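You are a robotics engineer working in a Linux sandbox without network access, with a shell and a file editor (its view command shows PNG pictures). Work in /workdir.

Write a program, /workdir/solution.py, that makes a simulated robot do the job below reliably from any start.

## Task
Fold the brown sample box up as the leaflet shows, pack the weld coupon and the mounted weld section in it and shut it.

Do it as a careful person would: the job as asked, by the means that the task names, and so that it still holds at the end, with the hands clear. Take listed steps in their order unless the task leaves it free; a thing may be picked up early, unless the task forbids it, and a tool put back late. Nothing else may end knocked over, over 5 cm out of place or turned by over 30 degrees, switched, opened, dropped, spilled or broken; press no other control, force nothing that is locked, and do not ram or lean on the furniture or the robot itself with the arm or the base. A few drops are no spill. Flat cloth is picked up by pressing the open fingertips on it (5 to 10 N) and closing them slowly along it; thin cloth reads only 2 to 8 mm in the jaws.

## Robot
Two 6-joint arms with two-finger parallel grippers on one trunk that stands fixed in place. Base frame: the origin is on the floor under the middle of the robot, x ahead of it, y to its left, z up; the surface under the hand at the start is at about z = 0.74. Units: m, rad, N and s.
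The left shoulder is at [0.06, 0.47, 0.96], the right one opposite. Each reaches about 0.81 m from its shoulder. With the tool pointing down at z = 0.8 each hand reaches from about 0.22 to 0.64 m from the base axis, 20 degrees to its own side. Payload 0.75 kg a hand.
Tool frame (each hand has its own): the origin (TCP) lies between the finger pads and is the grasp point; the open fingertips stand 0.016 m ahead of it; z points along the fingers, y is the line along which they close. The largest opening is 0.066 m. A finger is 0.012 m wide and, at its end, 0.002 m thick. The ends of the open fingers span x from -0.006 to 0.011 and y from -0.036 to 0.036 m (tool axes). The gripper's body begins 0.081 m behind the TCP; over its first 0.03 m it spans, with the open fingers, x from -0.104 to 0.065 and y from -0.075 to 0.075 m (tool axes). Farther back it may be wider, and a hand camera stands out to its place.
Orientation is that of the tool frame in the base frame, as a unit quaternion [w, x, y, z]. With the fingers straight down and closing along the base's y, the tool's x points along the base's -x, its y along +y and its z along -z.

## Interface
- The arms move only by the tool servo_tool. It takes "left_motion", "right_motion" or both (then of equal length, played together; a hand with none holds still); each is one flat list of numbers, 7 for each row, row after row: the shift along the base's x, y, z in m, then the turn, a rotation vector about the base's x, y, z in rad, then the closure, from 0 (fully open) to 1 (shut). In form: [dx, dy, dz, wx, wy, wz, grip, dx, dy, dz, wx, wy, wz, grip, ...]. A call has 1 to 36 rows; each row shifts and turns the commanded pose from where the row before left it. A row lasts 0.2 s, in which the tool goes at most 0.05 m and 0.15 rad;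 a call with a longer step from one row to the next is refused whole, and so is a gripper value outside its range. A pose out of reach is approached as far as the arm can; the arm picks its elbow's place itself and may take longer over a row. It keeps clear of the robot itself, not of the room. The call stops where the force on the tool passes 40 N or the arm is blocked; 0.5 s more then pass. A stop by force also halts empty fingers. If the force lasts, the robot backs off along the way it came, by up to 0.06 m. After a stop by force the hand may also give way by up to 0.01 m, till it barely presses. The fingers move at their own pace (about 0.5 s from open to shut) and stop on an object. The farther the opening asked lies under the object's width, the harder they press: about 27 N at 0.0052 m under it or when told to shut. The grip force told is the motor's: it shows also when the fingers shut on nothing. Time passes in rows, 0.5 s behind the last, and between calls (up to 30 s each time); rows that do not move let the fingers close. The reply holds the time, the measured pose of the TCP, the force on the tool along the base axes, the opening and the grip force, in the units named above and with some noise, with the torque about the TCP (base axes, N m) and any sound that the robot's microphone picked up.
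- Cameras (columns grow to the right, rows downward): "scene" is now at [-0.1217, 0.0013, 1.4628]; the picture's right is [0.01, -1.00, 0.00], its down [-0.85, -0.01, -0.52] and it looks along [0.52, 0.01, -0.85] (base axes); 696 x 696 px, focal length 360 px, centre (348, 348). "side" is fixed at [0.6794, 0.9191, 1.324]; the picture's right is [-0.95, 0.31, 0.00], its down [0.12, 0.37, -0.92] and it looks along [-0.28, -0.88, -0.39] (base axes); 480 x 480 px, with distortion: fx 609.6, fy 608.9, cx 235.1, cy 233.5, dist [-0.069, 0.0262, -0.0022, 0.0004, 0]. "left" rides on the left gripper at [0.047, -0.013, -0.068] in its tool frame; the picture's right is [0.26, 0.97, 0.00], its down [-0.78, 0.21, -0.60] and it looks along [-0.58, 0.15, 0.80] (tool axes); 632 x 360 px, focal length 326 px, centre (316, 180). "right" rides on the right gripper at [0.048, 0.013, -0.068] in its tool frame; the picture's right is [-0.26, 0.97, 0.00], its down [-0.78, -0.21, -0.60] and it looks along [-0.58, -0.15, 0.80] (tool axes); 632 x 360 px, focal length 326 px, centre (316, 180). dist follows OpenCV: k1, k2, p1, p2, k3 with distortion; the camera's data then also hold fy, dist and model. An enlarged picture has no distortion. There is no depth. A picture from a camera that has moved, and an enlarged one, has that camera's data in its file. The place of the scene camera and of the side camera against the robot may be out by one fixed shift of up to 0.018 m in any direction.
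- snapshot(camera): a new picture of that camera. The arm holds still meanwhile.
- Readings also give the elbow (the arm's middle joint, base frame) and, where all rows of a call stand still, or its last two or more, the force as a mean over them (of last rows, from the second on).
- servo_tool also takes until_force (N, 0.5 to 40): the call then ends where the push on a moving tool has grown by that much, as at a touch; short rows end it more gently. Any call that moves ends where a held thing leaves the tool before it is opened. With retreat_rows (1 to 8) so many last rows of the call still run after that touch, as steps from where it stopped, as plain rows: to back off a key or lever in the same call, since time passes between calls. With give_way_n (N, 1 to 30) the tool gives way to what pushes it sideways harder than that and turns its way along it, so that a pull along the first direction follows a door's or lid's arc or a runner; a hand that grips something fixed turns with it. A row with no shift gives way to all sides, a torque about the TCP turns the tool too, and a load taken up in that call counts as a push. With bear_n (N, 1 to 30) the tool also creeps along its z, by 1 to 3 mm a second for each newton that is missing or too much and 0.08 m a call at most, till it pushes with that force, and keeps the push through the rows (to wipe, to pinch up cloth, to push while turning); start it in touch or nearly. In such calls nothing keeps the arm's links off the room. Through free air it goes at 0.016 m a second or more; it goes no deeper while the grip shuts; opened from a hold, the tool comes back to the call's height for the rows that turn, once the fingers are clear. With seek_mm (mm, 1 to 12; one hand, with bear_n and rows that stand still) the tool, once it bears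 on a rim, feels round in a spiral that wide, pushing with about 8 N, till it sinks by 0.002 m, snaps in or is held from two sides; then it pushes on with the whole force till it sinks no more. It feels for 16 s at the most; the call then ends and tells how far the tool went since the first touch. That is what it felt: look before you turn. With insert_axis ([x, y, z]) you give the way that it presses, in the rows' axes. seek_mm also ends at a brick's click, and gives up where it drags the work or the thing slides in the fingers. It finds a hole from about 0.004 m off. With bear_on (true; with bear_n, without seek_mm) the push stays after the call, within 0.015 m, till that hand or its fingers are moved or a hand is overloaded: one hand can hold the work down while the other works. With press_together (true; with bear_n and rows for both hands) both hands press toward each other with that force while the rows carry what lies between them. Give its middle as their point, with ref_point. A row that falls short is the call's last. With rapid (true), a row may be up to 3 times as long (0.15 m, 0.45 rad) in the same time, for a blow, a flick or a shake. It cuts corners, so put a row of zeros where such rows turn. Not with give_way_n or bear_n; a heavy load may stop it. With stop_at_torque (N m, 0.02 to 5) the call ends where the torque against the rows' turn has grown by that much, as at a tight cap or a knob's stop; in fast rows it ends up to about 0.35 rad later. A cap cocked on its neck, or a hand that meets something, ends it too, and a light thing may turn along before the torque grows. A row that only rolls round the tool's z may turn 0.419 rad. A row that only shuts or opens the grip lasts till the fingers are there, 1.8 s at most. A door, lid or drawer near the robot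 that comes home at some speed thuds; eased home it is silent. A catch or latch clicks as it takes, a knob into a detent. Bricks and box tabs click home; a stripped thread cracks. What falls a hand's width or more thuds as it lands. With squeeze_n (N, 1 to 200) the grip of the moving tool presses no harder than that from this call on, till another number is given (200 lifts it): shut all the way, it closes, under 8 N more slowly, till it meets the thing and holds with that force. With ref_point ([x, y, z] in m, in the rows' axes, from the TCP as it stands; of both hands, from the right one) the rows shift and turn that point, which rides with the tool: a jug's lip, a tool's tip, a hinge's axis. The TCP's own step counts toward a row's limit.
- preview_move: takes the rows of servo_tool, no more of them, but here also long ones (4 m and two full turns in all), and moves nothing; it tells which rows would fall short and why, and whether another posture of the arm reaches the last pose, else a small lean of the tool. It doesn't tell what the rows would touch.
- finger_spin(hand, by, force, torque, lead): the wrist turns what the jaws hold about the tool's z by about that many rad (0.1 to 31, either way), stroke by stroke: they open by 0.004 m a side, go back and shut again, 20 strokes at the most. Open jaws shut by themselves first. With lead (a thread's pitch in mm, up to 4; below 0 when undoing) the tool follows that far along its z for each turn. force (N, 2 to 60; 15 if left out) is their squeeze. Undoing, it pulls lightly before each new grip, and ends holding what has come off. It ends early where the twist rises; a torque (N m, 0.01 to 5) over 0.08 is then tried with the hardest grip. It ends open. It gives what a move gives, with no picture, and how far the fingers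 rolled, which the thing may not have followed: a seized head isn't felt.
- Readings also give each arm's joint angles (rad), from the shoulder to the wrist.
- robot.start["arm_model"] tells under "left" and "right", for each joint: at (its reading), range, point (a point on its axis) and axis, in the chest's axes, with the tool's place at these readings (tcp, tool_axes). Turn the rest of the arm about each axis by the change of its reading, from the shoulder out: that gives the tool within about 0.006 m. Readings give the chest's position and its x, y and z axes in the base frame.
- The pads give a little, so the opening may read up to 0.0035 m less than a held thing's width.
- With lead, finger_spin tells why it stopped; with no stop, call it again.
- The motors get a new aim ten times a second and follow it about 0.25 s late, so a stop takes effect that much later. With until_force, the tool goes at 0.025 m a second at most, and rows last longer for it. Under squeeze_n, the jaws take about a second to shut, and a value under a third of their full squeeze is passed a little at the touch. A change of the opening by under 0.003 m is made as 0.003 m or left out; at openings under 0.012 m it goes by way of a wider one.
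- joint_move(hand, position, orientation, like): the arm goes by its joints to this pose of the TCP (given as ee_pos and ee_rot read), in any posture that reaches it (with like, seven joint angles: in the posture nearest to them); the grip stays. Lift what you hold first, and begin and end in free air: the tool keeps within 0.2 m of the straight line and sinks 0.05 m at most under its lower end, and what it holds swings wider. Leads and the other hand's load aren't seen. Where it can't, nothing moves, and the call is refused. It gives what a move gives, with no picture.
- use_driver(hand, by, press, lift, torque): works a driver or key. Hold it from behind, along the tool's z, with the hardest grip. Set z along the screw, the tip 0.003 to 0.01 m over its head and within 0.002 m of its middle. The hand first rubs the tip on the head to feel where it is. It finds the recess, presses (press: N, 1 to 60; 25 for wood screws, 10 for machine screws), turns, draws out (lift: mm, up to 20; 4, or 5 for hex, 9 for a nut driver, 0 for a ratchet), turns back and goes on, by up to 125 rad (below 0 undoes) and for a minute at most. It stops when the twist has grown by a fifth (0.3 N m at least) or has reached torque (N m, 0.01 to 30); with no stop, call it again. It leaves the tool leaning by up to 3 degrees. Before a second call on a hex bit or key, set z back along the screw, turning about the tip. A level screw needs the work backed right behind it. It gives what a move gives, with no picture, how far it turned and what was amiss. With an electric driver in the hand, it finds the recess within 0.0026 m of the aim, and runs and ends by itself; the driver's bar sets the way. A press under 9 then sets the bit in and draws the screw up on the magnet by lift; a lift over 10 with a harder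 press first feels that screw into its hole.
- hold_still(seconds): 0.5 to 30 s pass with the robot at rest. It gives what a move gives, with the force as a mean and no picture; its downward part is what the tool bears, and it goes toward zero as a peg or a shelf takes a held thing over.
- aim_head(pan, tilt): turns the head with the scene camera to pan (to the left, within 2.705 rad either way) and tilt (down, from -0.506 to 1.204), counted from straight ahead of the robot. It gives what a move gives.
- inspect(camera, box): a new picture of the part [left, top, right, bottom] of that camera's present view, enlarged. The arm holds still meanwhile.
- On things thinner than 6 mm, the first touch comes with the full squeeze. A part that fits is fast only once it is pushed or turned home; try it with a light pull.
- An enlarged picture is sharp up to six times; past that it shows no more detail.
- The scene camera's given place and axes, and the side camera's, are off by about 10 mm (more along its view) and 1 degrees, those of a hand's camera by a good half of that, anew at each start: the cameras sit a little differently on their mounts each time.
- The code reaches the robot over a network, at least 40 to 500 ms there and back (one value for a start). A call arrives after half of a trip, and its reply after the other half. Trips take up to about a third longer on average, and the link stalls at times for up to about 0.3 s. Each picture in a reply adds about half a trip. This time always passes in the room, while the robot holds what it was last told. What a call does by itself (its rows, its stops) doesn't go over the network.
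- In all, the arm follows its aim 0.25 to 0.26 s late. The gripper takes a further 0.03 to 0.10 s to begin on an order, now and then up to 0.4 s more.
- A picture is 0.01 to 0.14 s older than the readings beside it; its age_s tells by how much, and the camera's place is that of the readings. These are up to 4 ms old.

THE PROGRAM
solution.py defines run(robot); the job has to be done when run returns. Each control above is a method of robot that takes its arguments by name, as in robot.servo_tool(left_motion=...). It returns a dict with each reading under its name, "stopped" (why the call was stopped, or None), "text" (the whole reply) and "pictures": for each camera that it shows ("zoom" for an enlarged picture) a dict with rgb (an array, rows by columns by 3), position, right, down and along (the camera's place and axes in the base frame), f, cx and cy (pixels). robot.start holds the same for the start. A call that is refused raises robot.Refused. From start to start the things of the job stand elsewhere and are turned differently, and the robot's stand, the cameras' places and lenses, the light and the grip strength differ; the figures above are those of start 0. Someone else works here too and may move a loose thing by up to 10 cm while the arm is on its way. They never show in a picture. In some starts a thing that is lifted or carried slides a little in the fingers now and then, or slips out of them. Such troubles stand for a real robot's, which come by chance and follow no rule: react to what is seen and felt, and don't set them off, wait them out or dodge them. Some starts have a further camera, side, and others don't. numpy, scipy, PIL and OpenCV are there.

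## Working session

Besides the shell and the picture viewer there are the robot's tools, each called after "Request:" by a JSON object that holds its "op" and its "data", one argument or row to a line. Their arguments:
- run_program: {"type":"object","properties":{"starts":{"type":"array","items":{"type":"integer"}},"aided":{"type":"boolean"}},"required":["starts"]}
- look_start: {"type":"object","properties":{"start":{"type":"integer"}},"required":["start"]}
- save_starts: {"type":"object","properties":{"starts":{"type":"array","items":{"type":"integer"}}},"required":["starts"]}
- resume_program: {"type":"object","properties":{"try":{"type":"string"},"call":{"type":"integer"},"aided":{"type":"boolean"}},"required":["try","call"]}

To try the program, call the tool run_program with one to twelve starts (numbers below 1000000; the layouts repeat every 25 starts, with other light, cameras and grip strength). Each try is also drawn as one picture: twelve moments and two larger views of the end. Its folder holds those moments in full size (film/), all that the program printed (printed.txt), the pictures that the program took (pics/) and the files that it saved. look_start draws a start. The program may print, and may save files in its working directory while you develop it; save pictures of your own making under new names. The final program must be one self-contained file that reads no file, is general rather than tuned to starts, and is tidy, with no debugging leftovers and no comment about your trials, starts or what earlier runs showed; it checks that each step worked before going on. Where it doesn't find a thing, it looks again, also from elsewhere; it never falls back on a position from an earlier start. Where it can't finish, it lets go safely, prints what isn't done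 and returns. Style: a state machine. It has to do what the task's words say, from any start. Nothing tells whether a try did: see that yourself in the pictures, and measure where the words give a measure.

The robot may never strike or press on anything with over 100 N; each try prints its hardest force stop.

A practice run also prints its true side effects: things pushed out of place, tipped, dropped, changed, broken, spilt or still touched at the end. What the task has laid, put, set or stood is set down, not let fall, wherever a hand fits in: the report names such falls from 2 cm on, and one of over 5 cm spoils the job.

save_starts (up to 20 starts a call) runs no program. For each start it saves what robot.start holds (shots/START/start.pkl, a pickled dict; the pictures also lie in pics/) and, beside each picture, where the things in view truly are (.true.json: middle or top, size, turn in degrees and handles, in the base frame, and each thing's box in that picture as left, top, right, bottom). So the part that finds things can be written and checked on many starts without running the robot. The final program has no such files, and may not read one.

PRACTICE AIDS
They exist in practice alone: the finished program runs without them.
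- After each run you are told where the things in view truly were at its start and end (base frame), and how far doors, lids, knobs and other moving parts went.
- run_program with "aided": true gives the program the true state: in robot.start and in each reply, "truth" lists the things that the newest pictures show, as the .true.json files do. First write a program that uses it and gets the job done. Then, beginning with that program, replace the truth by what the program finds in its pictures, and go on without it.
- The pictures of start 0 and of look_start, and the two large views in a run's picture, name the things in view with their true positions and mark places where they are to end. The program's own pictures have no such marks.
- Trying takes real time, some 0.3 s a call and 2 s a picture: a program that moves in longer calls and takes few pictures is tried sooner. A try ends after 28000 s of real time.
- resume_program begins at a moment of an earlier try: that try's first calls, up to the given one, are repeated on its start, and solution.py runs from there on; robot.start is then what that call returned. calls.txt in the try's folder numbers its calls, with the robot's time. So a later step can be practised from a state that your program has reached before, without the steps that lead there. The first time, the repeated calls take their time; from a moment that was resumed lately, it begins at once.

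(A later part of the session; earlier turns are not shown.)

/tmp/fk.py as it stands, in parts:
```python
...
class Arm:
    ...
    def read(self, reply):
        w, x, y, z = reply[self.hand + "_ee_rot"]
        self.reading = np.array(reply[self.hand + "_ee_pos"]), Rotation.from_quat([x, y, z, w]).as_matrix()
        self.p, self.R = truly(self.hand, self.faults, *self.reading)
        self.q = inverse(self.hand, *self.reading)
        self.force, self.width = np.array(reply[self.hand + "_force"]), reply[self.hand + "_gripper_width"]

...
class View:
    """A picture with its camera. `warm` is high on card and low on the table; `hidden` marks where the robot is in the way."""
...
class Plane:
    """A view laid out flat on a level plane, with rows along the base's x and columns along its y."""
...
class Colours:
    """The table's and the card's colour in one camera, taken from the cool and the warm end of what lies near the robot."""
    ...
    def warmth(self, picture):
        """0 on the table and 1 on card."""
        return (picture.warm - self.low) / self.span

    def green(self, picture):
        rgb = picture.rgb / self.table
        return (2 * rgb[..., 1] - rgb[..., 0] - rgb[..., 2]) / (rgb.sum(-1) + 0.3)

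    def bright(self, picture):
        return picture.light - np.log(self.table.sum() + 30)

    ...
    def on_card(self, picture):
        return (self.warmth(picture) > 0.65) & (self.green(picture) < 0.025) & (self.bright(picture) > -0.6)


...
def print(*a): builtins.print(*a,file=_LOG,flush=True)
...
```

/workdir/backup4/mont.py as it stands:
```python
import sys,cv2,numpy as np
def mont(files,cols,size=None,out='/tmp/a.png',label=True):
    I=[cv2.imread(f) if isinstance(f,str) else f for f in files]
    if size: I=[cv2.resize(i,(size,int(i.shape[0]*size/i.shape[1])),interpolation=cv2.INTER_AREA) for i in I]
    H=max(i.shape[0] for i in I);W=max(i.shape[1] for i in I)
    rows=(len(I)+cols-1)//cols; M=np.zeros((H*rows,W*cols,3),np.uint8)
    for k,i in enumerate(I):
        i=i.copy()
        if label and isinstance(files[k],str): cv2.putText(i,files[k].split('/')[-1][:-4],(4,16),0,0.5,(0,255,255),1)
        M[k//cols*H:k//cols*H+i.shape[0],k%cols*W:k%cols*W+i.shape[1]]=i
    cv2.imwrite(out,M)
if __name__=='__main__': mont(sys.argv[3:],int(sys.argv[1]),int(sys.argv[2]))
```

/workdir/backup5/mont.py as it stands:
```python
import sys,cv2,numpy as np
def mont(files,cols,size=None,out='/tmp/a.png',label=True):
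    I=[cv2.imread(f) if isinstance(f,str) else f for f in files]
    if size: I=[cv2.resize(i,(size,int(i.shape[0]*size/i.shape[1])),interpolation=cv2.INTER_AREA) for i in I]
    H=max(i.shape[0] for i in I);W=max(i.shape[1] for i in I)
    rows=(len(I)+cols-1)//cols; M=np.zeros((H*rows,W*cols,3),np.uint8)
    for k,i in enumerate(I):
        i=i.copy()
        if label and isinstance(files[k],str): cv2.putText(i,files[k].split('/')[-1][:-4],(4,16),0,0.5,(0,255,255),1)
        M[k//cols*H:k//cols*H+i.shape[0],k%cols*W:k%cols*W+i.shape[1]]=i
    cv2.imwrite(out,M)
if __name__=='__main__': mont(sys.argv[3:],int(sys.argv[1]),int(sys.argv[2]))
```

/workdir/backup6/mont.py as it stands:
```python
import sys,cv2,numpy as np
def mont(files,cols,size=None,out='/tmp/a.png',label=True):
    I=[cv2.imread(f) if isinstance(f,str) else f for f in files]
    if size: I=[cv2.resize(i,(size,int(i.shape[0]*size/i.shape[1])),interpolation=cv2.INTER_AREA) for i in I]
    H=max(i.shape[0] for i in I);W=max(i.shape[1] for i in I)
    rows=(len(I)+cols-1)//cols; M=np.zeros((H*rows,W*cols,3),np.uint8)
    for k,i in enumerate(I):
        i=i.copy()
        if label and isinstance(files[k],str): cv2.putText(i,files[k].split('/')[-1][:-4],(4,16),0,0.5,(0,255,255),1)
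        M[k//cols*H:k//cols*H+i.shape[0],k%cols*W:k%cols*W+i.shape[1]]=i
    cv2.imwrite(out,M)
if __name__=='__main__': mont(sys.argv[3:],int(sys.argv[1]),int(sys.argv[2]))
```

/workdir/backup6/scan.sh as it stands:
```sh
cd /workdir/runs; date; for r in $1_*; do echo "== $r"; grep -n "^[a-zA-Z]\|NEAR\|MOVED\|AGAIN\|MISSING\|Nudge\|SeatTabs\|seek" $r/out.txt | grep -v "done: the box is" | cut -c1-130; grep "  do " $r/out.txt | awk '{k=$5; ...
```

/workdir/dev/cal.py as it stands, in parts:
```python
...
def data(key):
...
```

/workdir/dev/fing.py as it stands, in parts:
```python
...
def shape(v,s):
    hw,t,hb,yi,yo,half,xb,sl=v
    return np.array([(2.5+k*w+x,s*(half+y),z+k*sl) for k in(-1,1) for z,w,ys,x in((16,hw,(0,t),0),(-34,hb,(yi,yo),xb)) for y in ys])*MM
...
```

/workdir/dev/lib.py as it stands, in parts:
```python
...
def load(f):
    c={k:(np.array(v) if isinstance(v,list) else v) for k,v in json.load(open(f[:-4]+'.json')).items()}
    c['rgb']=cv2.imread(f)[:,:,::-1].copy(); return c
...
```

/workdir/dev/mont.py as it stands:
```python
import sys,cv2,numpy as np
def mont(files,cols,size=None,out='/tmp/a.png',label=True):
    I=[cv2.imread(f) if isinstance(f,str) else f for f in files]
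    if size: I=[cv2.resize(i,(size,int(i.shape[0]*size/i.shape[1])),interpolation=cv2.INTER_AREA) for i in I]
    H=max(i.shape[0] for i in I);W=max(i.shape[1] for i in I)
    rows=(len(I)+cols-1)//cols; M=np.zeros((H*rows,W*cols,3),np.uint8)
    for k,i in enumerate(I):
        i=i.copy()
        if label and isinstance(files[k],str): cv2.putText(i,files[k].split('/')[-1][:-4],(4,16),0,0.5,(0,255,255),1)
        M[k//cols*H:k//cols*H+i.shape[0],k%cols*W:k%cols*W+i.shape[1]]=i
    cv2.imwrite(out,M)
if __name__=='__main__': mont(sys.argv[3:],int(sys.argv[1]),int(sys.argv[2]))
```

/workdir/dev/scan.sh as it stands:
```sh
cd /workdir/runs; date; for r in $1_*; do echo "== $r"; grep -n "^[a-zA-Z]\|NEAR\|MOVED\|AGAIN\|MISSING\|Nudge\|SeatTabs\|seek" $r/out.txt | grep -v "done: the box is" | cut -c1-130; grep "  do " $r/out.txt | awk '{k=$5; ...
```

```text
truly, at the end (base frame, m): brown sample box middle [0.343, 0.138, 0.741], turned -170.0 degrees; weld coupon middle [0.368, 0.125, 0.752], turned 42.0 degrees; brown sample box inside top [0.343, 0.136, 0.743], turned -170.0 degrees; mounted weld section middle [0.297, 0.15, 0.752], turned 142.0 degrees; brown sample box wall top middle [0.329, 0.215, 0.789], turned to 93.6 degrees (shut 90.0, open 0.0); brown sample box front wall middle [0.328, 0.219, 0.766], turned to 89.4 degrees (shut 90.0, open 0.0); brown sample box right front ear middle [0.267, 0.204, 0.766], turned to 89.6 degrees (shut 90.0, open 0.0); brown sample box inner wall middle [0.329, 0.212, 0.765], turned to 85.5 degrees (shut 90.0, open 0.0); brown sample box lid flap middle [0.33, 0.207, 0.763], turned to 84.8 degrees (shut 90.0, open 0.0); brown sample box lid middle [0.344, 0.131, 0.786], turned to 94.9 degrees (shut 90.0, open 0.0); brown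 sample box right side middle [0.253, 0.122, 0.766], turned to 89.7 degrees (shut 90.0, open 0.0); brown sample box right lid wing middle [0.259, 0.118, 0.768], turned to 92.7 degrees (shut 90.0, open 0.0); brown sample box left side middle [0.433, 0.155, 0.766], turned to 89.6 degrees (shut 90.0, open 0.0); brown sample box left lid wing middle [0.427, 0.149, 0.768], turned to 97.5 degrees (shut 90.0, open 0.0)
truly, parts that move: brown sample box back wall turns from 90 (shut) to 0 (open) degrees: -0 at the start, -2.6 to 90.5 on the way, 87.6 at the end; brown sample box left side turns from 90 (shut) to 0 (open) degrees: 0 at the start, 0 to 158.8 on the way, 89.6 at the end; brown sample box front wall turns from 90 (shut) to 0 (open) degrees: -0 at the start, -0.1 to 90.6 on the way, 89.4 at the end; brown sample box right side turns from 90 (shut) to 0 (open) degrees: 0 at the start, 0 to 159.6 on the way, 89.7 at the end; brown sample box wall top turns from 90 (shut) to 0 (open) degrees: -0 at the start, -0.1 to 98.5 on the way, 93.6 at the end; brown sample box left back ear turns from 90 (shut) to 0 (open) degrees: 0 at the start, -71.2 to 147.8 on the way, 89.4 at the end; brown sample box right back ear turns from 90 (shut) to 0 (open) degrees: 0 at the start, -74.2 to 138.4 on the way, 89.4 at the end; brown sample box right front ear turns from 90 (shut) to 0 (open) degrees: -0 at the start, -74.3 to 156.4 on the way, 89.6 at the end

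start 151: the program ran to its end; ended at 1524 s after 734 calls; force stops 0; side effects: none; picture: runs/066_start151/film.png
truly, at the start (base frame, m): brown sample box middle [0.417, -0.056, 0.741], turned -173.0 degrees; weld coupon middle [0.362, 0.224, 0.749], turned 52.0 degrees; brown sample box inside top [0.417, -0.058, 0.743], turned -173.0 degrees; mounted weld section middle [0.574, 0.281, 0.749], turned 3.0 degrees; brown sample box right side middle [0.302, -0.071, 0.741], turned to 0.0 degrees (shut 90.0, open 0.0); brown sample box right front ear middle [0.288, 0.035, 0.741], turned to -0.0 degrees (shut 90.0, open 0.0); brown sample box right back ear middle [0.316, -0.176, 0.741], turned to 0.0 degrees (shut 90.0, open 0.0); brown sample box front wall middle [0.403, 0.048, 0.741], turned to -0.0 degrees (shut 90.0, open 0.0); brown sample box back wall middle [0.43, -0.161, 0.741], turned to -0.0 degrees (shut 90.0, open 0.0); brown sample box wall top middle [0.399, 0.076, 0.741], turned to -0.0 degrees (shut 90.0, open 0.0); brown sample box inner wall middle [0.396, 0.102, 0.741], turned to 0.0 degrees (shut 90.0, open 0.0); brown sample box left side middle [0.531, -0.041, 0.741], turned to 0.0 degrees (shut 90.0, open 0.0); brown sample box left front ear middle [0.517, 0.065, 0.741], turned to -0.0 degrees (shut 90.0, open 0.0); brown sample box left back ear middle [0.545, -0.146, 0.741], turned to 0.0 degrees (shut 90.0, open 0.0); brown sample box right lid wing middle [0.339, -0.278, 0.741], turned to 0.0 degrees (shut 90.0, open 0.0); brown sample box lid middle [0.443, -0.261, 0.741], turned to 0.0 degrees (shut 90.0, open 0.0)
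truly, at the end (base frame, m): brown sample box middle [0.374, 0.132, 0.741], turned -171.0 degrees; weld coupon middle [0.401, 0.12, 0.752], turned -141.0 degrees; brown sample box inside top [0.374, 0.131, 0.743], turned -171.0 degrees; mounted weld section middle [0.328, 0.146, 0.752], turned -168.0 degrees; brown sample box wall top middle [0.362, 0.21, 0.789], turned to 94.5 degrees (shut 90.0, open 0.0); brown sample box right front ear middle [0.3, 0.2, 0.766], turned to 89.6 degrees (shut 90.0, open 0.0); brown sample box front wall middle [0.361, 0.213, 0.766], turned to 89.4 degrees (shut 90.0, open 0.0); brown sample box inner wall middle [0.363, 0.206, 0.765], turned to 84.7 degrees (shut 90.0, open 0.0); brown sample box lid flap middle [0.363, 0.202, 0.763], turned to 84.8 degrees (shut 90.0, open 0.0); brown sample box left front ear middle [0.424, 0.22, 0.766], turned to 89.6 degrees (shut 90.0, open 0.0); brown sample box lid middle [0.375, 0.125, 0.786], turned to 94.9 degrees (shut 90.0, open 0.0); brown sample box right side middle [0.284, 0.118, 0.766], turned to 89.8 degrees (shut 90.0, open 0.0); brown sample box right lid wing middle [0.29, 0.114, 0.768], turned to 94.3 degrees (shut 90.0, open 0.0); brown sample box left lid wing middle [0.459, 0.141, 0.768], turned to 97.0 degrees (shut 90.0, open 0.0); brown sample box left side middle [0.465, 0.147, 0.766], turned to 89.7 degrees (shut 90.0, open 0.0)
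truly, parts that move: brown sample box right side turns from 90 (shut) to 0 (open) degrees: 0 at the start, 0 to 159.1 on the way, 89.8 at the end; brown sample box right front ear turns from 90 (shut) to 0 (open) degrees: -0 at the start, -72.7 to 155.1 on the way, 89.6 at the end; brown sample box right back ear turns from 90 (shut) to 0 (open) degrees: 0 at the start, -72.6 to 146.7 on the way, 89.4 at the end; brown sample box front wall turns from 90 (shut) to 0 (open) degrees: -0 at the start, -0.1 to 90.6 on the way, 89.4 at the end; brown sample box back wall turns from 90 (shut) to 0 (open) degrees: -0 at the start, -2.6 to 90.5 on the way, 87.6 at the end; brown sample box wall top turns from 90 (shut) to 0 (open) degrees: -0 at the start, -0.1 to 98.7 on the way, 94.5 at the end; brown sample box inner wall turns from 90 (shut) to 0 (open) degrees: 0 at the start, 0 to 109.4 on the way, 84.7 at the end; brown sample box left side turns from 90 (shut) to 0 (open) degrees: 0 at the start, 0 to 154.5 on the way, 89.7 at the end

start 152: the program ran to its end; ended at 1456 s after 696 calls; force stops 0; side effects: none; picture: runs/066_start152/film.png
truly, at the start (base frame, m): brown sample box middle [0.444, -0.081, 0.741], turned -162.0 degrees; weld coupon middle [0.51, 0.349, 0.749], turned -161.0 degrees; brown sample box inside top [0.445, -0.083, 0.743], turned -162.0 degrees; mounted weld section middle [0.578, 0.233, 0.749], turned -120.0 degrees; brown sample box right front ear middle [0.301, -0.014, 0.741], turned to -0.0 degrees (shut 90.0, open 0.0); brown sample box right side middle [0.334, -0.117, 0.741], turned to 0.0 degrees (shut 90.0, open 0.0); brown sample box front wall middle [0.412, 0.02, 0.741], turned to -0.0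 degrees (shut 90.0, open 0.0); brown sample box wall top middle [0.403, 0.046, 0.741], turned to -0.0 degrees (shut 90.0, open 0.0); brown sample box right back ear middle [0.367, -0.217, 0.741], turned to 0.0 degrees (shut 90.0, open 0.0); brown sample box inner wall middle [0.395, 0.071, 0.741], turned to 0.0 degrees (shut 90.0, open 0.0); window case middle [0.345, 0.948, 0.766], turned -6.0 degrees; lens brush middle [0.432, 0.945, 0.786], turned -90.0 degrees; brown sample box back wall middle [0.477, -0.182, 0.741], turned to -0.0 degrees (shut 90.0, open 0.0); brown sample box left front ear middle [0.521, 0.057, 0.741], turned to -0.0 degrees (shut 90.0, open 0.0); brown sample box right lid wing middle [0.409, -0.313, 0.741], turned to 0.0 degrees (shut 90.0, open 0.0); brown sample box left side middle [0.554, -0.045, 0.741], turned to 0.0 degrees (shut 90.0, open 0.0)
truly, at the end (base frame, m): brown sample box middle [0.435, -0.023, 0.741], turned 23.0 degrees; weld coupon middle [0.445, 0.021, 0.752], turned 24.0 degrees; brown sample box inside top [0.434, -0.021, 0.743], turned 23.0 degrees; mounted weld section middle [0.382, -0.011, 0.752], turned 173.0 degrees; brown sample box left front ear middle [0.408, -0.119, 0.766], turned to 89.6 degrees (shut 90.0, open 0.0)
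truly, parts that move: brown sample box right front ear turns from 90 (shut) to 0 (open) degrees: -0 at the start, -28.3 to 152.5 on the way, 89.6 at the end; brown sample box right side turns from 90 (shut) to 0 (open) degrees: 0 at the start, 0 to 146.9 on the way, 89.9 at the end; brown sample box front wall turns from 90 (shut) to 0 (open) degrees: -0 at the start, -0 to 90.6 on the way, 89.4 at the end; brown sample box wall top turns from 90 (shut) to 0 (open) degrees: -0 at the start, -0.1 to 98.1 on the way, 94.9 at the end; brown sample box right back ear turns from 90 (shut) to 0 (open) degrees: 0 at the start, -28.3 to 146.8 on the way, 89.4 at the end; brown sample box inner wall turns from 90 (shut) to 0 (open) degrees: 0 at the start, 0 to 109.7 on the way, 84.3 at the end; brown sample box back wall turns from 90 (shut) to 0 (open) degrees: -0 at the start, -2.6 to 90.5 on the way, 87.5 at the end; brown sample box left front ear turns from 90 (shut) to 0 (open) degrees: -0 at the start, -74.4 to 152.1 on the way, 89.6 at the end

start 155: the program ran to its end; ended at 1378 s after 715 calls; force stops 0; side effects: none; picture: runs/066_start155/film.png
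truly, at the start (base frame, m): brown sample box middle [0.414, 0.003, 0.741], turned 164.0 degrees; weld coupon middle [0.464, 0.272, 0.749], turned -8.0 degrees; brown sample box inside top [0.414, 0.001, 0.743], turned 164.0 degrees; mounted weld section middle [0.318, 0.209, 0.749], turned -73.0 degrees; brown sample box inner wall middle [0.457, 0.157, 0.741], turned to 0.0 degrees (shut 90.0, open 0.0); brown sample box wall top middle [0.45, 0.131, 0.741], turned to -0.0 degrees (shut 90.0, open 0.0); brown sample box right back ear middle [0.275, -0.068, 0.741], turned to 0.0 degrees (shut 90.0, open 0.0); brown sample box front wall middle [0.442, 0.105, 0.741], turned to -0.0 degrees (shut 90.0, open 0.0); brown sample box right lid wing middle [0.256, -0.171, 0.741], turned to 0.0 degrees (shut 90.0, open 0.0); brown sample box right side middle [0.303, 0.034, 0.741], turned to 0.0 degrees (shut 90.0, open 0.0); brown sample box back wall middle [0.386, -0.099, 0.741], turned to -0.0 degrees (shut 90.0, open 0.0); brown sample box right front ear middle [0.331, 0.137, 0.741], turned to -0.0 degrees (shut 90.0, open 0.0); brown sample box lid middle [0.359, -0.196, 0.741], turned to 0.0 degrees (shut 90.0, open 0.0); brown sample box left front ear middle [0.554, 0.075, 0.741], turned to -0.0 degrees (shut 90.0, open 0.0); brown sample box lid flap middle [0.333, -0.288, 0.741], turned to 0.0 degrees (shut 90.0, open 0.0); brown sample box left back ear middle [0.497, -0.129, 0.741], turned to 0.0 degrees (shut 90.0, open 0.0)
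truly, at the end (base frame, m): brown sample box middle [0.491, 0.072, 0.741], turned 165.0 degrees; weld coupon middle [0.453, 0.047, 0.752], turned -15.0 degrees; brown sample box inside top [0.49, 0.071, 0.743], turned 165.0 degrees; mounted weld section middle [0.527, 0.029, 0.752], turned 1.0 degrees; brown sample box right front ear middle [0.451, 0.164, 0.766], turned to 89.6 degrees (shut 90.0, open 0.0); brown sample box wall top middle [0.511, 0.148, 0.789], turned to 94.3 degrees (shut 90.0, open 0.0); brown sample box right side middle [0.402, 0.096, 0.766], turned to 89.7 degrees (shut 90.0, open 0.0); brown sample box right lid wing middle [0.406, 0.09, 0.768], turned to 92.1 degrees (shut 90.0, open 0.0)
truly, parts that move: brown sample box inner wall turns from 90 (shut) to 0 (open) degrees: 0 at the start, 0 to 109.4 on the way, 84.8 at the end; brown sample box wall top turns from 90 (shut) to 0 (open) degrees: -0 at the start, -0.1 to 97.1 on the way, 94.3 at the end; brown sample box right back ear turns from 90 (shut) to 0 (open) degrees: 0 at the start, -55 to 142.2 on the way, 89.4 at the end; brown sample box front wall turns from 90 (shut) to 0 (open) degrees: -0 at the start, -0 to 90.6 on the way, 89.4 at the end; brown sample box right lid wing turns from 90 (shut) to 0 (open) degrees: 0 at the start, 0 to 161 on the way, 92.1 at the end; brown sample box right side turns from 90 (shut) to 0 (open) degrees: 0 at the start, 0 to 153.6 on the way, 89.7 at the end; brown sample box back wall turns from 90 (shut) to 0 (open) degrees: -0 at the start, -2.7 to 90.5 on the way, 87.5 at the end; brown sample box right front ear turns from 90 (shut) to 0 (open) degrees: -0 at the start, -55 to 153.8 on the way, 89.6 at the end

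start 169: the program ran to its end; ended at 1692 s after 771 calls; force stops 0; side effects: none; picture: runs/066_start169/film.png
truly, at the start (base frame, m): brown sample box middle [0.373, -0.007, 0.741], turned 144.0 degrees; weld coupon middle [0.418, 0.223, 0.749], turned 0.0 degrees; brown sample box inside top [0.372, -0.009, 0.743], turned 144.0 degrees; mounted weld section middle [0.48, 0.296, 0.749], turned 20.0 degrees; brown sample box back wall middle [0.31, -0.093, 0.741], turned to -0.0 degrees (shut 90.0, open 0.0); brown sample box left back ear middle [0.403, -0.161, 0.741], turned to 0.0 degrees (shut 90.0, open 0.0); brown sample box left side middle [0.466, -0.076, 0.741], turned to 0.0 degrees (shut 90.0, open 0.0); brown sample box lid middle [0.25, -0.173, 0.741], turned to -0.0 degrees (shut 90.0, open 0.0); brown sample box right back ear middle [0.218, -0.023, 0.741], turned to 0.0 degrees (shut 90.0, open 0.0); brown sample box left lid wing middle [0.333, -0.239, 0.741], turned to 0.0 degrees (shut 90.0, open 0.0); brown sample box right side middle [0.28, 0.061, 0.741], turned to 0.0 degrees (shut 90.0, open 0.0); brown sample box right front ear middle [0.344, 0.148, 0.741], turned to -0.0 degrees (shut 90.0, open 0.0); brown sample box inner wall middle [0.468, 0.121, 0.741], turned to -0.0 degrees (shut 90.0, open 0.0); brown sample box right lid wing middle [0.164, -0.113, 0.741], turned to 0.0 degrees (shut 90.0, open 0.0); brown sample box front wall middle [0.436, 0.078, 0.741], turned to -0.0 degrees (shut 90.0, open 0.0); brown sample box wall top middle [0.452, 0.1, 0.741], turned to -0.0 degrees (shut 90.0, open 0.0)
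truly, at the end (base frame, m): brown sample box middle [0.401, -0.045, 0.741], turned -9.0 degrees; weld coupon middle [0.429, -0.028, 0.752], turned -39.0 degrees; brown sample box inside top [0.401, -0.043, 0.743], turned -9.0 degrees; mounted weld section middle [0.359, -0.057, 0.752], turned 11.0 degrees; brown sample box wall top middle [0.389, -0.123, 0.789], turned to 94.8 degrees (shut 90.0, open 0.0); brown sample box left front ear middle [0.327, -0.113, 0.766], turned to 89.6 degrees (shut 90.0, open 0.0); brown sample box front wall middle [0.388, -0.126, 0.766], turned to 89.4 degrees (shut 90.0, open 0.0); brown sample box inner wall middle [0.389, -0.119, 0.765], turned to 84.3 degrees (shut 90.0, open 0.0); brown sample box lid flap middle [0.39, -0.114, 0.764], turned to 85.0 degrees (shut 90.0, open 0.0); brown sample box right front ear middle [0.45, -0.132, 0.766], turned to 89.6 degrees (shut 90.0, open 0.0)
truly, parts that move: brown sample box back wall turns from 90 (shut) to 0 (open) degrees: -0 at the start, -2.6 to 90.5 on the way, 87.6 at the end; brown sample box left back ear turns from 90 (shut) to 0 (open) degrees: 0 at the start, -75.1 to 146.3 on the way, 89.4 at the end; brown sample box left side turns from 90 (shut) to 0 (open) degrees: 0 at the start, 0 to 159.9 on the way, 89.9 at the end; brown sample box lid turns from 90 (shut) to 0 (open) degrees: -0 at the start, -0 to 94.7 on the way, 94.7 at the end; brown sample box right back ear turns from 90 (shut) to 0 (open) degrees: 0 at the start, -71.8 to 148.4 on the way, 89.4 at the end; brown sample box left lid wing turns from 90 (shut) to 0 (open) degrees: 0 at the start, 0 to 167.6 on the way, 95.8 at the end; brown sample box right side turns from 90 (shut) to 0 (open)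 degrees: 0 at the start, 0 to 158.8 on the way, 89.8 at the end; brown sample box right front ear turns from 90 (shut) to 0 (open) degrees: -0 at the start, -71.8 to 154.7 on the way, 89.6 at the end

start 172: the program ran to its end; ended at 1799 s after 816 calls; force stops 0; side effects: none; picture: runs/066_start172/film.png
truly, at the start (base frame, m): brown sample box middle [0.308, 0.006, 0.741], turned 160.0 degrees; weld coupon middle [0.266, 0.298, 0.749], turned -58.0 degrees; brown sample box inside top [0.307, 0.004, 0.743], turned 160.0 degrees; mounted weld section middle [0.561, 0.234, 0.749], turned -172.0 degrees; brown sample box back wall middle [0.271, -0.094, 0.741], turned to -0.0 degrees (shut 90.0, open 0.0); brown sample box left back ear middle [0.379, -0.133, 0.741], turned to 0.0 degrees (shut 90.0, open 0.0); brown sample box left side middle [0.416, -0.035, 0.741], turned to 0.0 degrees (shut 90.0, open 0.0); brown sample box right side middle [0.2, 0.046, 0.741], turned to 0.0 degrees (shut 90.0, open 0.0); brown sample box lid middle [0.236, -0.188, 0.741], turned to -0.0 degrees (shut 90.0, open 0.0); brown sample box front wall middle [0.345, 0.105, 0.741], turned to -0.0 degrees (shut 90.0, open 0.0); brown sample box left lid wing middle [0.334, -0.228, 0.741], turned to 0.0 degrees (shut 90.0, open 0.0); brown sample box wall top middle [0.355, 0.13, 0.741], turned to -0.0 degrees (shut 90.0, open 0.0); brown sample box left front ear middle [0.454, 0.066, 0.741], turned to -0.0 degrees (shut 90.0, open 0.0); brown sample box right front ear middle [0.237, 0.147, 0.741], turned to -0.0 degrees (shut 90.0, open 0.0); brown sample box inner wall middle [0.364, 0.156, 0.741], turned to -0.0 degrees (shut 90.0, open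 0.0); brown sample box lid flap middle [0.202, -0.278, 0.741], turned to 0.0 degrees (shut 90.0, open 0.0)
truly, at the end (base frame, m): brown sample box middle [0.336, 0.014, 0.741], turned -175.0 degrees; weld coupon middle [0.367, 0.004, 0.752], turned 65.0 degrees; brown sample box inside top [0.336, 0.012, 0.743], turned -175.0 degrees; mounted weld section middle [0.292, -0.025, 0.752], turned 14.0 degrees; brown sample box wall top middle [0.329, 0.092, 0.789], turned to 94.2 degrees (shut 90.0, open 0.0); brown sample box front wall middle [0.329, 0.095, 0.766], turned to 89.4 degrees (shut 90.0, open 0.0); brown sample box right front ear middle [0.267, 0.087, 0.765], turned to 89.6 degrees (shut 90.0, open 0.0); brown sample box inner wall middle [0.33, 0.088, 0.765], turned to 85.0 degrees (shut 90.0, open 0.0); brown sample box lid flap middle [0.33, 0.084, 0.766], turned to 85.7 degrees (shut 90.0, open 0.0); brown sample box left front ear middle [0.391, 0.097, 0.766], turned to 89.6 degrees (shut 90.0, open 0.0); brown sample box right back ear middle [0.278, -0.07, 0.765], turned to 89.4 degrees (shut 90.0, open 0.0); brown sample box back wall middle [0.342, -0.069, 0.766], turned to 87.5 degrees (shut 90.0, open 0.0)
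truly, parts that move: brown sample box back wall turns from 90 (shut) to 0 (open) degrees: -0 at the start, -2.6 to 90.5 on the way, 87.5 at the end; brown sample box left back ear turns from 90 (shut) to 0 (open) degrees: 0 at the start, -74.1 to 148.3 on the way, 89.4 at the end; brown sample box left side turns from 90 (shut) to 0 (open) degrees: 0 at the start, 0 to 159.6 on the way, 89.7 at the end; brown sample box right side turns from 90 (shut) to 0 (open) degrees: 0 at the start, 0 to 156.5 on the way, 90.3 at the end; brown sample box lid turns from 90 (shut) to 0 (open) degrees: -0 at the start, -0 to 94 on the way, 94 at the end; brown sample box front wall turns from 90 (shut) to 0 (open) degrees: -0 at the start, -0 to 90.6 on the way, 89.4 at the end; brown sample box left lid wing turns from 90 (shut) to 0 (open) degrees: 0 at the start, 0 to 158.6 on the way, 91.5 at the end; brown sample box wall top turns from 90 (shut) to 0 (open) degrees: -0 at the start, -0.1 to 98.6 on the way, 94.2 at the end
```

```bash
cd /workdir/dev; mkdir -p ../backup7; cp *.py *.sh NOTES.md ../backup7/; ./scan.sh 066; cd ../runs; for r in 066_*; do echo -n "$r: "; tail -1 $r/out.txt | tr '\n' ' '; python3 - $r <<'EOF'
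import sys,pickle,re
f=open(sys.argv[1]+'/log.pkl','rb'); T={}; s=[]
while True:
    try: d=pickle.load(f)
    except EOFError: break
    for t in d.get('truth',[]): T[t['name']]=t
    s+=re.findall(r'heard: ([^\n]*)',d.get('text',''))
print({k[17:]:T[k].get('now') for k in T if k.endswith((' lid','flap','wing'))},s)
EOF
done
```

```text
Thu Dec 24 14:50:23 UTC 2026
== 066_start150
135:lid: the fingertip found no edge
RaiseLid lid x3, Drag x5, Carry x12, Transfer weld coupon x2, Transfer mounted weld x2, 
== 066_start151
Drag x3, Carry x9, Transfer weld coupon x2, 
== 066_start152
Drag x2, Carry x8, Transfer mounted weld x2, 
== 066_start155
RaiseLid lid x2, Carry x9, 
== 066_start159
66:  wrist 92 weld coupon MOVED err 1
74:  wrist 101 weld coupon MOVED err 1
82:  wrist 110 weld coupon MOVED err 1
683:  wrist 748 weld coupon MOVED err 2
692:  wrist 758 weld coupon MOVED err 2
701:  wrist 768 weld coupon MOVED err 2
Drag x6, Carry x8, Transfer weld coupon x8, Transfer mounted weld x2, 
== 066_start160
Drag x2, Carry x10, 
== 066_start164
Drag x6, Carry x14, Transfer weld coupon x2, 
== 066_start165
Carry x8, 
== 066_start167
Drag x2, Carry x7, Transfer weld coupon x2, Transfer mounted weld x2, 
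== 066_start169
RaiseLid lid x2, Drag x2, Carry x11, Transfer weld coupon x2, Transfer mounted weld x2, 
== 066_start170
667:weld coupon: stopped in row 8 (left hand): the held thing left the tool; the commanded pose is now the measured one
RaiseLid lid x2, Drag x6, Carry x10, Transfer weld coupon x3, Transfer mounted weld x2, 
== 066_start172
RaiseLid lid x2, Drag x2, Carry x11, Transfer weld coupon x2, Transfer mounted weld x2, 
066_start150: done: the box is folded, packed and shut {'left lid wing': 95.4, 'lid': 93.9, 'right lid wing': 93.5, 'lid flap': 85.8} ['click, click']
066_start151: done: the box is folded, packed and shut {'right lid wing': 94.3, 'lid': 94.9, 'lid flap': 84.8, 'left lid wing': 97.0} ['click, click']
066_start152: done: the box is folded, packed and shut {'right lid wing': 95.6, 'lid flap': 85.0, 'lid': 94.7, 'left lid wing': 94.0} ['click, click']
066_start155: done: the box is folded, packed and shut {'right lid wing': 92.1, 'lid': 94.8, 'lid flap': 84.9, 'left lid wing': 94.7} ['click, click']
066_start159: done: the box is folded, packed and shut {'lid': 94.8, 'left lid wing': 96.4, 'lid flap': 84.8, 'right lid wing': 92.3} ['click, click']
066_start160: done: the box is folded, packed and shut {'right lid wing': 93.3, 'lid': 94.2, 'lid flap': 85.4, 'left lid wing': 94.8} ['click, click']
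066_start164: done: the box is folded, packed and shut {'lid': 93.9, 'right lid wing': 91.8, 'left lid wing': 95.4, 'lid flap': 85.7} ['click, click']
066_start165: done: the box is folded, packed and shut {'lid': 94.9, 'left lid wing': 97.5, 'right lid wing': 92.7, 'lid flap': 84.8} ['click, click']
066_start167: done: the box is folded, packed and shut {'left lid wing': 96.7, 'lid': 94.8, 'lid flap': 84.8, 'right lid wing': 95.5} ['click, click']
066_start169: done: the box is folded, packed and shut {'lid': 94.7, 'left lid wing': 95.8, 'right lid wing': 95.7, 'lid flap': 85.0} ['click, click']
066_start170: done: the box is folded, packed and shut {'lid': 94.9, 'right lid wing': 94.2, 'left lid wing': 93.6, 'lid flap': 84.7} ['click, click']
066_start172: done: the box is folded, packed and shut {'lid': 94.0, 'left lid wing': 91.5, 'lid flap': 85.7, 'right lid wing': 93.2} ['click, click']
```

```bash
cd /workdir/dev; grep -n "def align" -A32 f_room.py; grep -n "class Colours" -A32 f_room.py; ls ../runs/066_start159/pics | grep -v json | grep "left\|right" | tr '\n' ' '; ls t_*.py
```

```text
183:def align(item, view, colours):
184-    """The small shift that best fits the item's silhouette to a close view, or None where no shift makes it fit."""
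185-    table = (abs(colours.warmth(view)) < 0.24) & (abs(colours.green(view)) < 0.035) & (colours.bright(view) < 0.36)
186-    votes = np.float32((0.5 - (table | colours.on_card(view))) * (1 - view.hidden))
187-    narrowed = np.where(item.corners[:, 2:] > item.base + MM, [1, 1 if item.round else 0.66, 1], 1)
188-    shape, shift = item.place.world(item.place.local(item.corners) * narrowed), np.zeros(3)
189-
190-    def covered(shift):
191-        return cover(np.zeros_like(votes), view, shape + shift)
192-
193-    for step in (0.005, 0.0013):
194-        shift = max((shift + step * np.array([x, y, 0]) for x, y in product((0, -1, 1, -2, 2, -3, 3), repeat=2)),
195-                    key=lambda shift: np.vdot(covered(shift), votes))
196-    inside = covered(shift)
197-    around = cv2.dilate(inside, np.ones((41, 41))) - cv2.dilate(inside, np.ones((13, 13)))
198-    filled = np.vdot(inside, votes) > 0.8 * max(np.vdot(inside, abs(votes)), 0.4 * np.vdot(covered(0), abs(votes)))
199-    return shift if filled and np.vdot(around, votes) <= 0 and abs(shift).max() < 0.0175 else None
75:class Colours:
76-    """The table's and the card's colour in one camera, taken from the cool and the warm end of what lies near the robot."""
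77-
78-    def __init__(self, planes):
79-        near = (abs(planes[0].xy - [0.45, -0.05]) < [0.18, 0.4]).all(-1)
80-        warm, rgb = (np.concatenate([getattr(plane, part)[near & plane.known] for plane in planes]) for part in ("warm", "rgb"))
81-        low, high = np.percentile(warm, (15, 93))
82-        self.table, self.low, self.span = np.median(rgb[abs(warm - low) < 0.02], 0), low, high - low
83-
84-    def warmth(self, picture):
85-        """0 on the table and 1 on card."""
86-        return (picture.warm - self.low) / self.span
87-
88-    def green(self, picture):
89-        rgb = picture.rgb / self.table
90-        return (2 * rgb[..., 1] - rgb[..., 0] - rgb[..., 2]) / (rgb.sum(-1) + 0.3)
91-
92-    def bright(self, picture):
93-        return picture.light - np.log(self.table.sum() + 30)
94-
95-    def on_table(self, picture):
96-        return (abs(self.warmth(picture)) < 0.16) & (abs(self.green(picture)) < 0.025) & (abs(self.bright(picture) + 0.05) < 0.36)
97-
98-    def on_card(self, picture):
99-        return (self.warmth(picture) > 0.65) & (self.green(picture) < 0.025) & (self.bright(picture) > -0.6)
100-
101-
102-def find_blank(plane, colours):
103-    """The places at which the flat blank may lie, one for each way round."""
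104-    card = colours.on_card(plane) - 1.0 * colours.on_table(plane) - 0.4 * ~colours.on_card(plane)
105-    shape = [(card, [panel.corners for panel in PANELS.values()])]
106-    place = plane.search(shape, rad(np.arange(0, 360, 5)))[1]
107-    return [plane.search(shape, place.yaw + rad(np.arange(-4, 5, 2) + way))[1] for way in (0, 180)]
000_left.png 000_right.png 013_left.png 017_left.png 021_left.png 025_left.png 029_left.png 033_left.png 037_left.png 041_left.png 049_right.png 053_right.png 057_right.png 061_right.png 065_right.png 070_right.png 074_right.png 078_right.png 093_left.png 117_right.png 128_right.png 138_right.png 789_left.png 811_right.png 822_right.png 832_right.png t_box.py
t_cal.py
t_chg.py
t_col.py
t_eyes.py
t_hov.py
t_item.py
t_mar.py
t_plan.py
t_roll.py
t_room.py
t_ser.py
t_v.py
t_v2.py
t_v3.py
t_vp.py
t_wr.py
t_wr2.py
t_wr3.py
```

```bash
cd /workdir/dev; cat t_wr3.py | head -50; python3 mont.py 2 632 ../runs/066_start159/pics/093_left.png ../runs/066_start159/pics/789_left.png; sed -n 60,68p ../runs/066_start159/out.txt | cut -c1-200
```

```text
exec(open('/workdir/dev/t_wr.py').read().split("if __name__")[0])
C=wcases(); rng=np.random.default_rng(0)
for R,r,v,c,it,tr in C:
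    if r['up']>0.05: continue
    out=[]; t0=time.time()
    for d,dy in ((0,0),(0.012,0),(0.016,0),(0.03,0),(0.05,0),(0,15),(0.01,30),(0.0,80)):
        a=rng.uniform(0,6.3); base=tr if it.place.apart(Place(*tr.place.p[:2],it.place.yaw))<0.02 else it
        if dy and it.round: continue
        I=Item(it.name,Place(*(base.place.p[:2]+d*np.array([np.cos(a),np.sin(a)])),base.place.yaw+rad(dy)))
        s=align(I,v,c)
        out.append('  -' if s is None else '%3.0f'%(1000*np.linalg.norm(I.place.p+s-tr.place.p)))
    print(R.name[-3:],r['n'],'%2d'%r['tilt'],it.name[:5],*out,'%.2f'%((time.time()-t0)/len(out)))
85 travel l[268 -555 272] e[0 -2 -2] F[-3 0 2] w53  
  look 87 (363,-186,163)   | err(0,0,0.0) 
  item 88 mounted weld section (689,272,0)  err 2mm 0d tilt 0
  do 88 t=193 cpu=18 Transfer weld coupon 4.3 (363,-186,163)  r dir-138 tilt40 q[53 62 55 -35 32 53] |
89 travel r[-88 -258 109] e[-1 -1 0] F[3 7 1]  
91 lines_up r[-88 -256 43] e[-1 2 -2] F[0 1 1]  
  wrist 92 weld coupon MOVED err 1
93 leave r[-88 -257 117] e[-1 1 -3] F[0 -1 -3]  
94 travel r[25 253 271] e[0 0 -3] F[-3 -2 1]  
```

View /tmp/a.png

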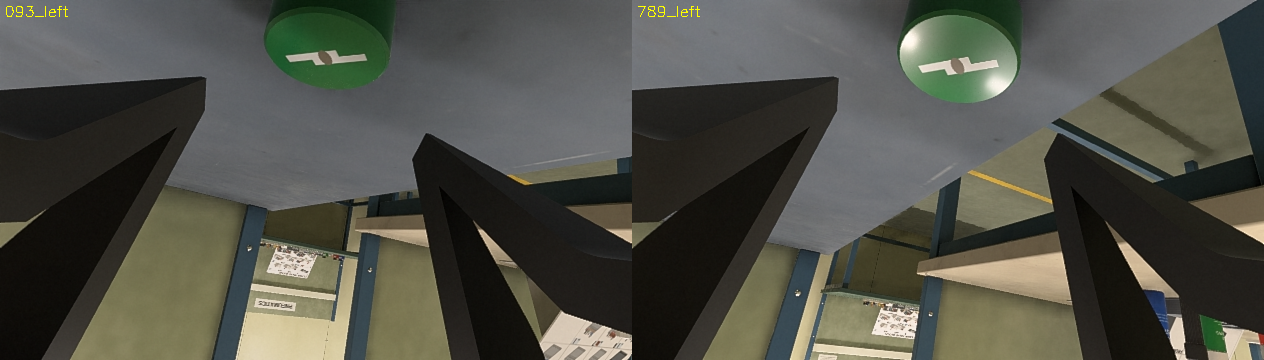

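```bash
cd /workdir/dev; python3 mont.py 2 632 ../runs/066_start159/pics/117_right.png ../runs/066_start159/pics/811_right.png; cat t_wr.py | head -40
```

```text
exec(open('/workdir/dev/data.py').read())
import sys
def wcases():
    out=[]
    for d in sorted(glob.glob('/workdir/runs/060_*')):
        R=Run(os.path.basename(d))
        for r in R.of('wrist'):
            v=View(load(R.pic[r['n']][0])); v.p,v.R,v.hidden=r['p']+r['R']@r['mount'][0],r['R']@r['mount'][1],r['fingers']
            c=Colours.__new__(Colours); vars(c).update(r['colours'])
            t=r['T'][r['name']]; true=R.gauge.then(Place(*t['centre'][:2],rad(t['yaw'])))
            out.append((R,r,v,c,Item(r['name'],Place(*r['place']),TABLE,True),Item(r['name'],true)))
    return out
if __name__=='__main__':
    C=wcases(); print(len(C))
    ims=[]
    for R,r,v,c,it,tr in C:
        if r['up']>0.05: continue
        im=np.uint8(np.clip(v.rgb,0,255)).copy()
        for I,col in ((it,(255,0,0)),(tr,(0,0,255))):
            cv2.polylines(im,[np.int32(v.project(I.corners[1::2]))],True,col,2)
        cv2.putText(im,f"{R.name[-3:]} {r['n']} t{r['tilt']}",(5,25),0,0.9,(255,255,0),2)
        ims.append(cv2.resize(im,(316,180),interpolation=cv2.INTER_AREA))
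    while len(ims)%6: ims.append(ims[0]*0)
    cv2.imwrite('/tmp/a.png',np.vstack([np.hstack(ims[i:i+6]) for i in range(0,len(ims),6)])[...,::-1])
```

View /tmp/a.png

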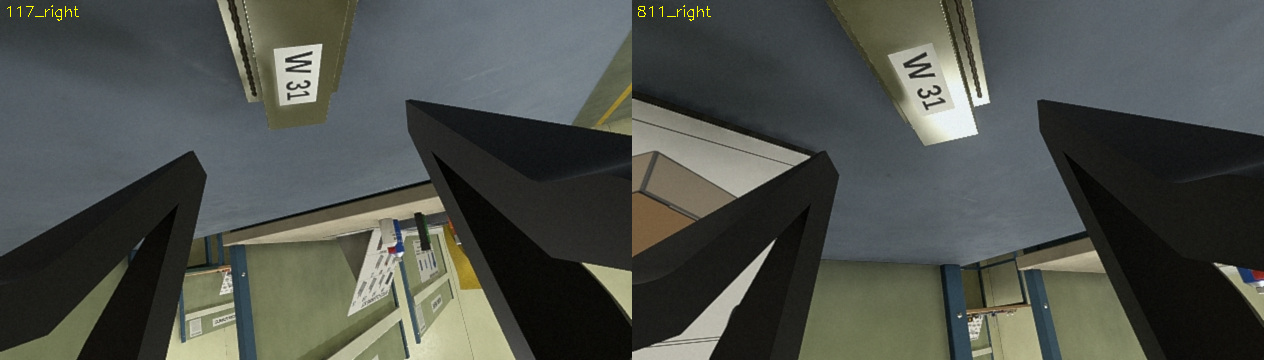

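```bash
cd /workdir/dev; cat > /tmp/t.py <<'EOF'
exec(open('/workdir/dev/data.py').read())
P='/workdir/runs/066_start159/pics/'
planes=[Plane(View(load(P+f'{n:03d}_right.png'))) for n in (49,53,57,61,65,70,74,78)]
c=Colours(planes); print(vars(c))
ims=[]
for n in (117,811):
    v=View(load(P+f'{n}_right.png'))
    table = (abs(c.warmth(v)) < 0.24) & (abs(c.green(v)) < 0.035) & (c.bright(v) < 0.36)
    im=np.zeros(table.shape+(3,),np.uint8); im[table]=(255,0,0); im[c.on_card(v)]=(0,128,255); ims.append(cv2.resize(im,(632,360),interpolation=0))
    s=table.shape[1]/632
    for x,y in ((300,20),(295,115),(120,30),(450,50),(260,30),(60,30)):
        i=(int(y*s),int(x*s)); print(n,(x,y),v.rgb[i].round(),c.warmth(v)[i].round(2),c.green(v)[i].round(3),c.bright(v)[i].round(2))
cv2.imwrite('/tmp/a.png',np.hstack(ims))
EOF
python3 /tmp/t.py
```

```text
{'table': array([43.597, 43.826, 40.9  ], dtype=float32), 'low': np.float64(0.017741170153021808), 'span': np.float64(0.12719131596386432)}
117 (300, 20) [81. 79. 54.] 0.71 0.083 0.43
117 (295, 115) [85. 85. 59.] 0.63 0.089 0.49
117 (120, 30) [52. 58. 59.] -0.4 0.006 0.23
117 (450, 50) [104. 114. 121.] -0.5 -0.018 0.85
117 (260, 30) [114. 113.  90.] 0.41 0.048 0.79
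117 (60, 30) [53. 58. 58.] -0.34 0.007 0.22
811 (300, 20) [108. 107.  84.] 0.44 0.048 0.73
811 (295, 115) [221. 224. 207.] 0.01 0.006 1.46
811 (120, 30) [60. 65. 67.] -0.39 -0.012 0.33
811 (450, 50) [ 91. 101. 105.] -0.48 -0.006 0.73
811 (260, 30) [97. 96. 73.] 0.5 0.059 0.63
811 (60, 30) [46. 50. 49.] -0.27 0.011 0.1
```

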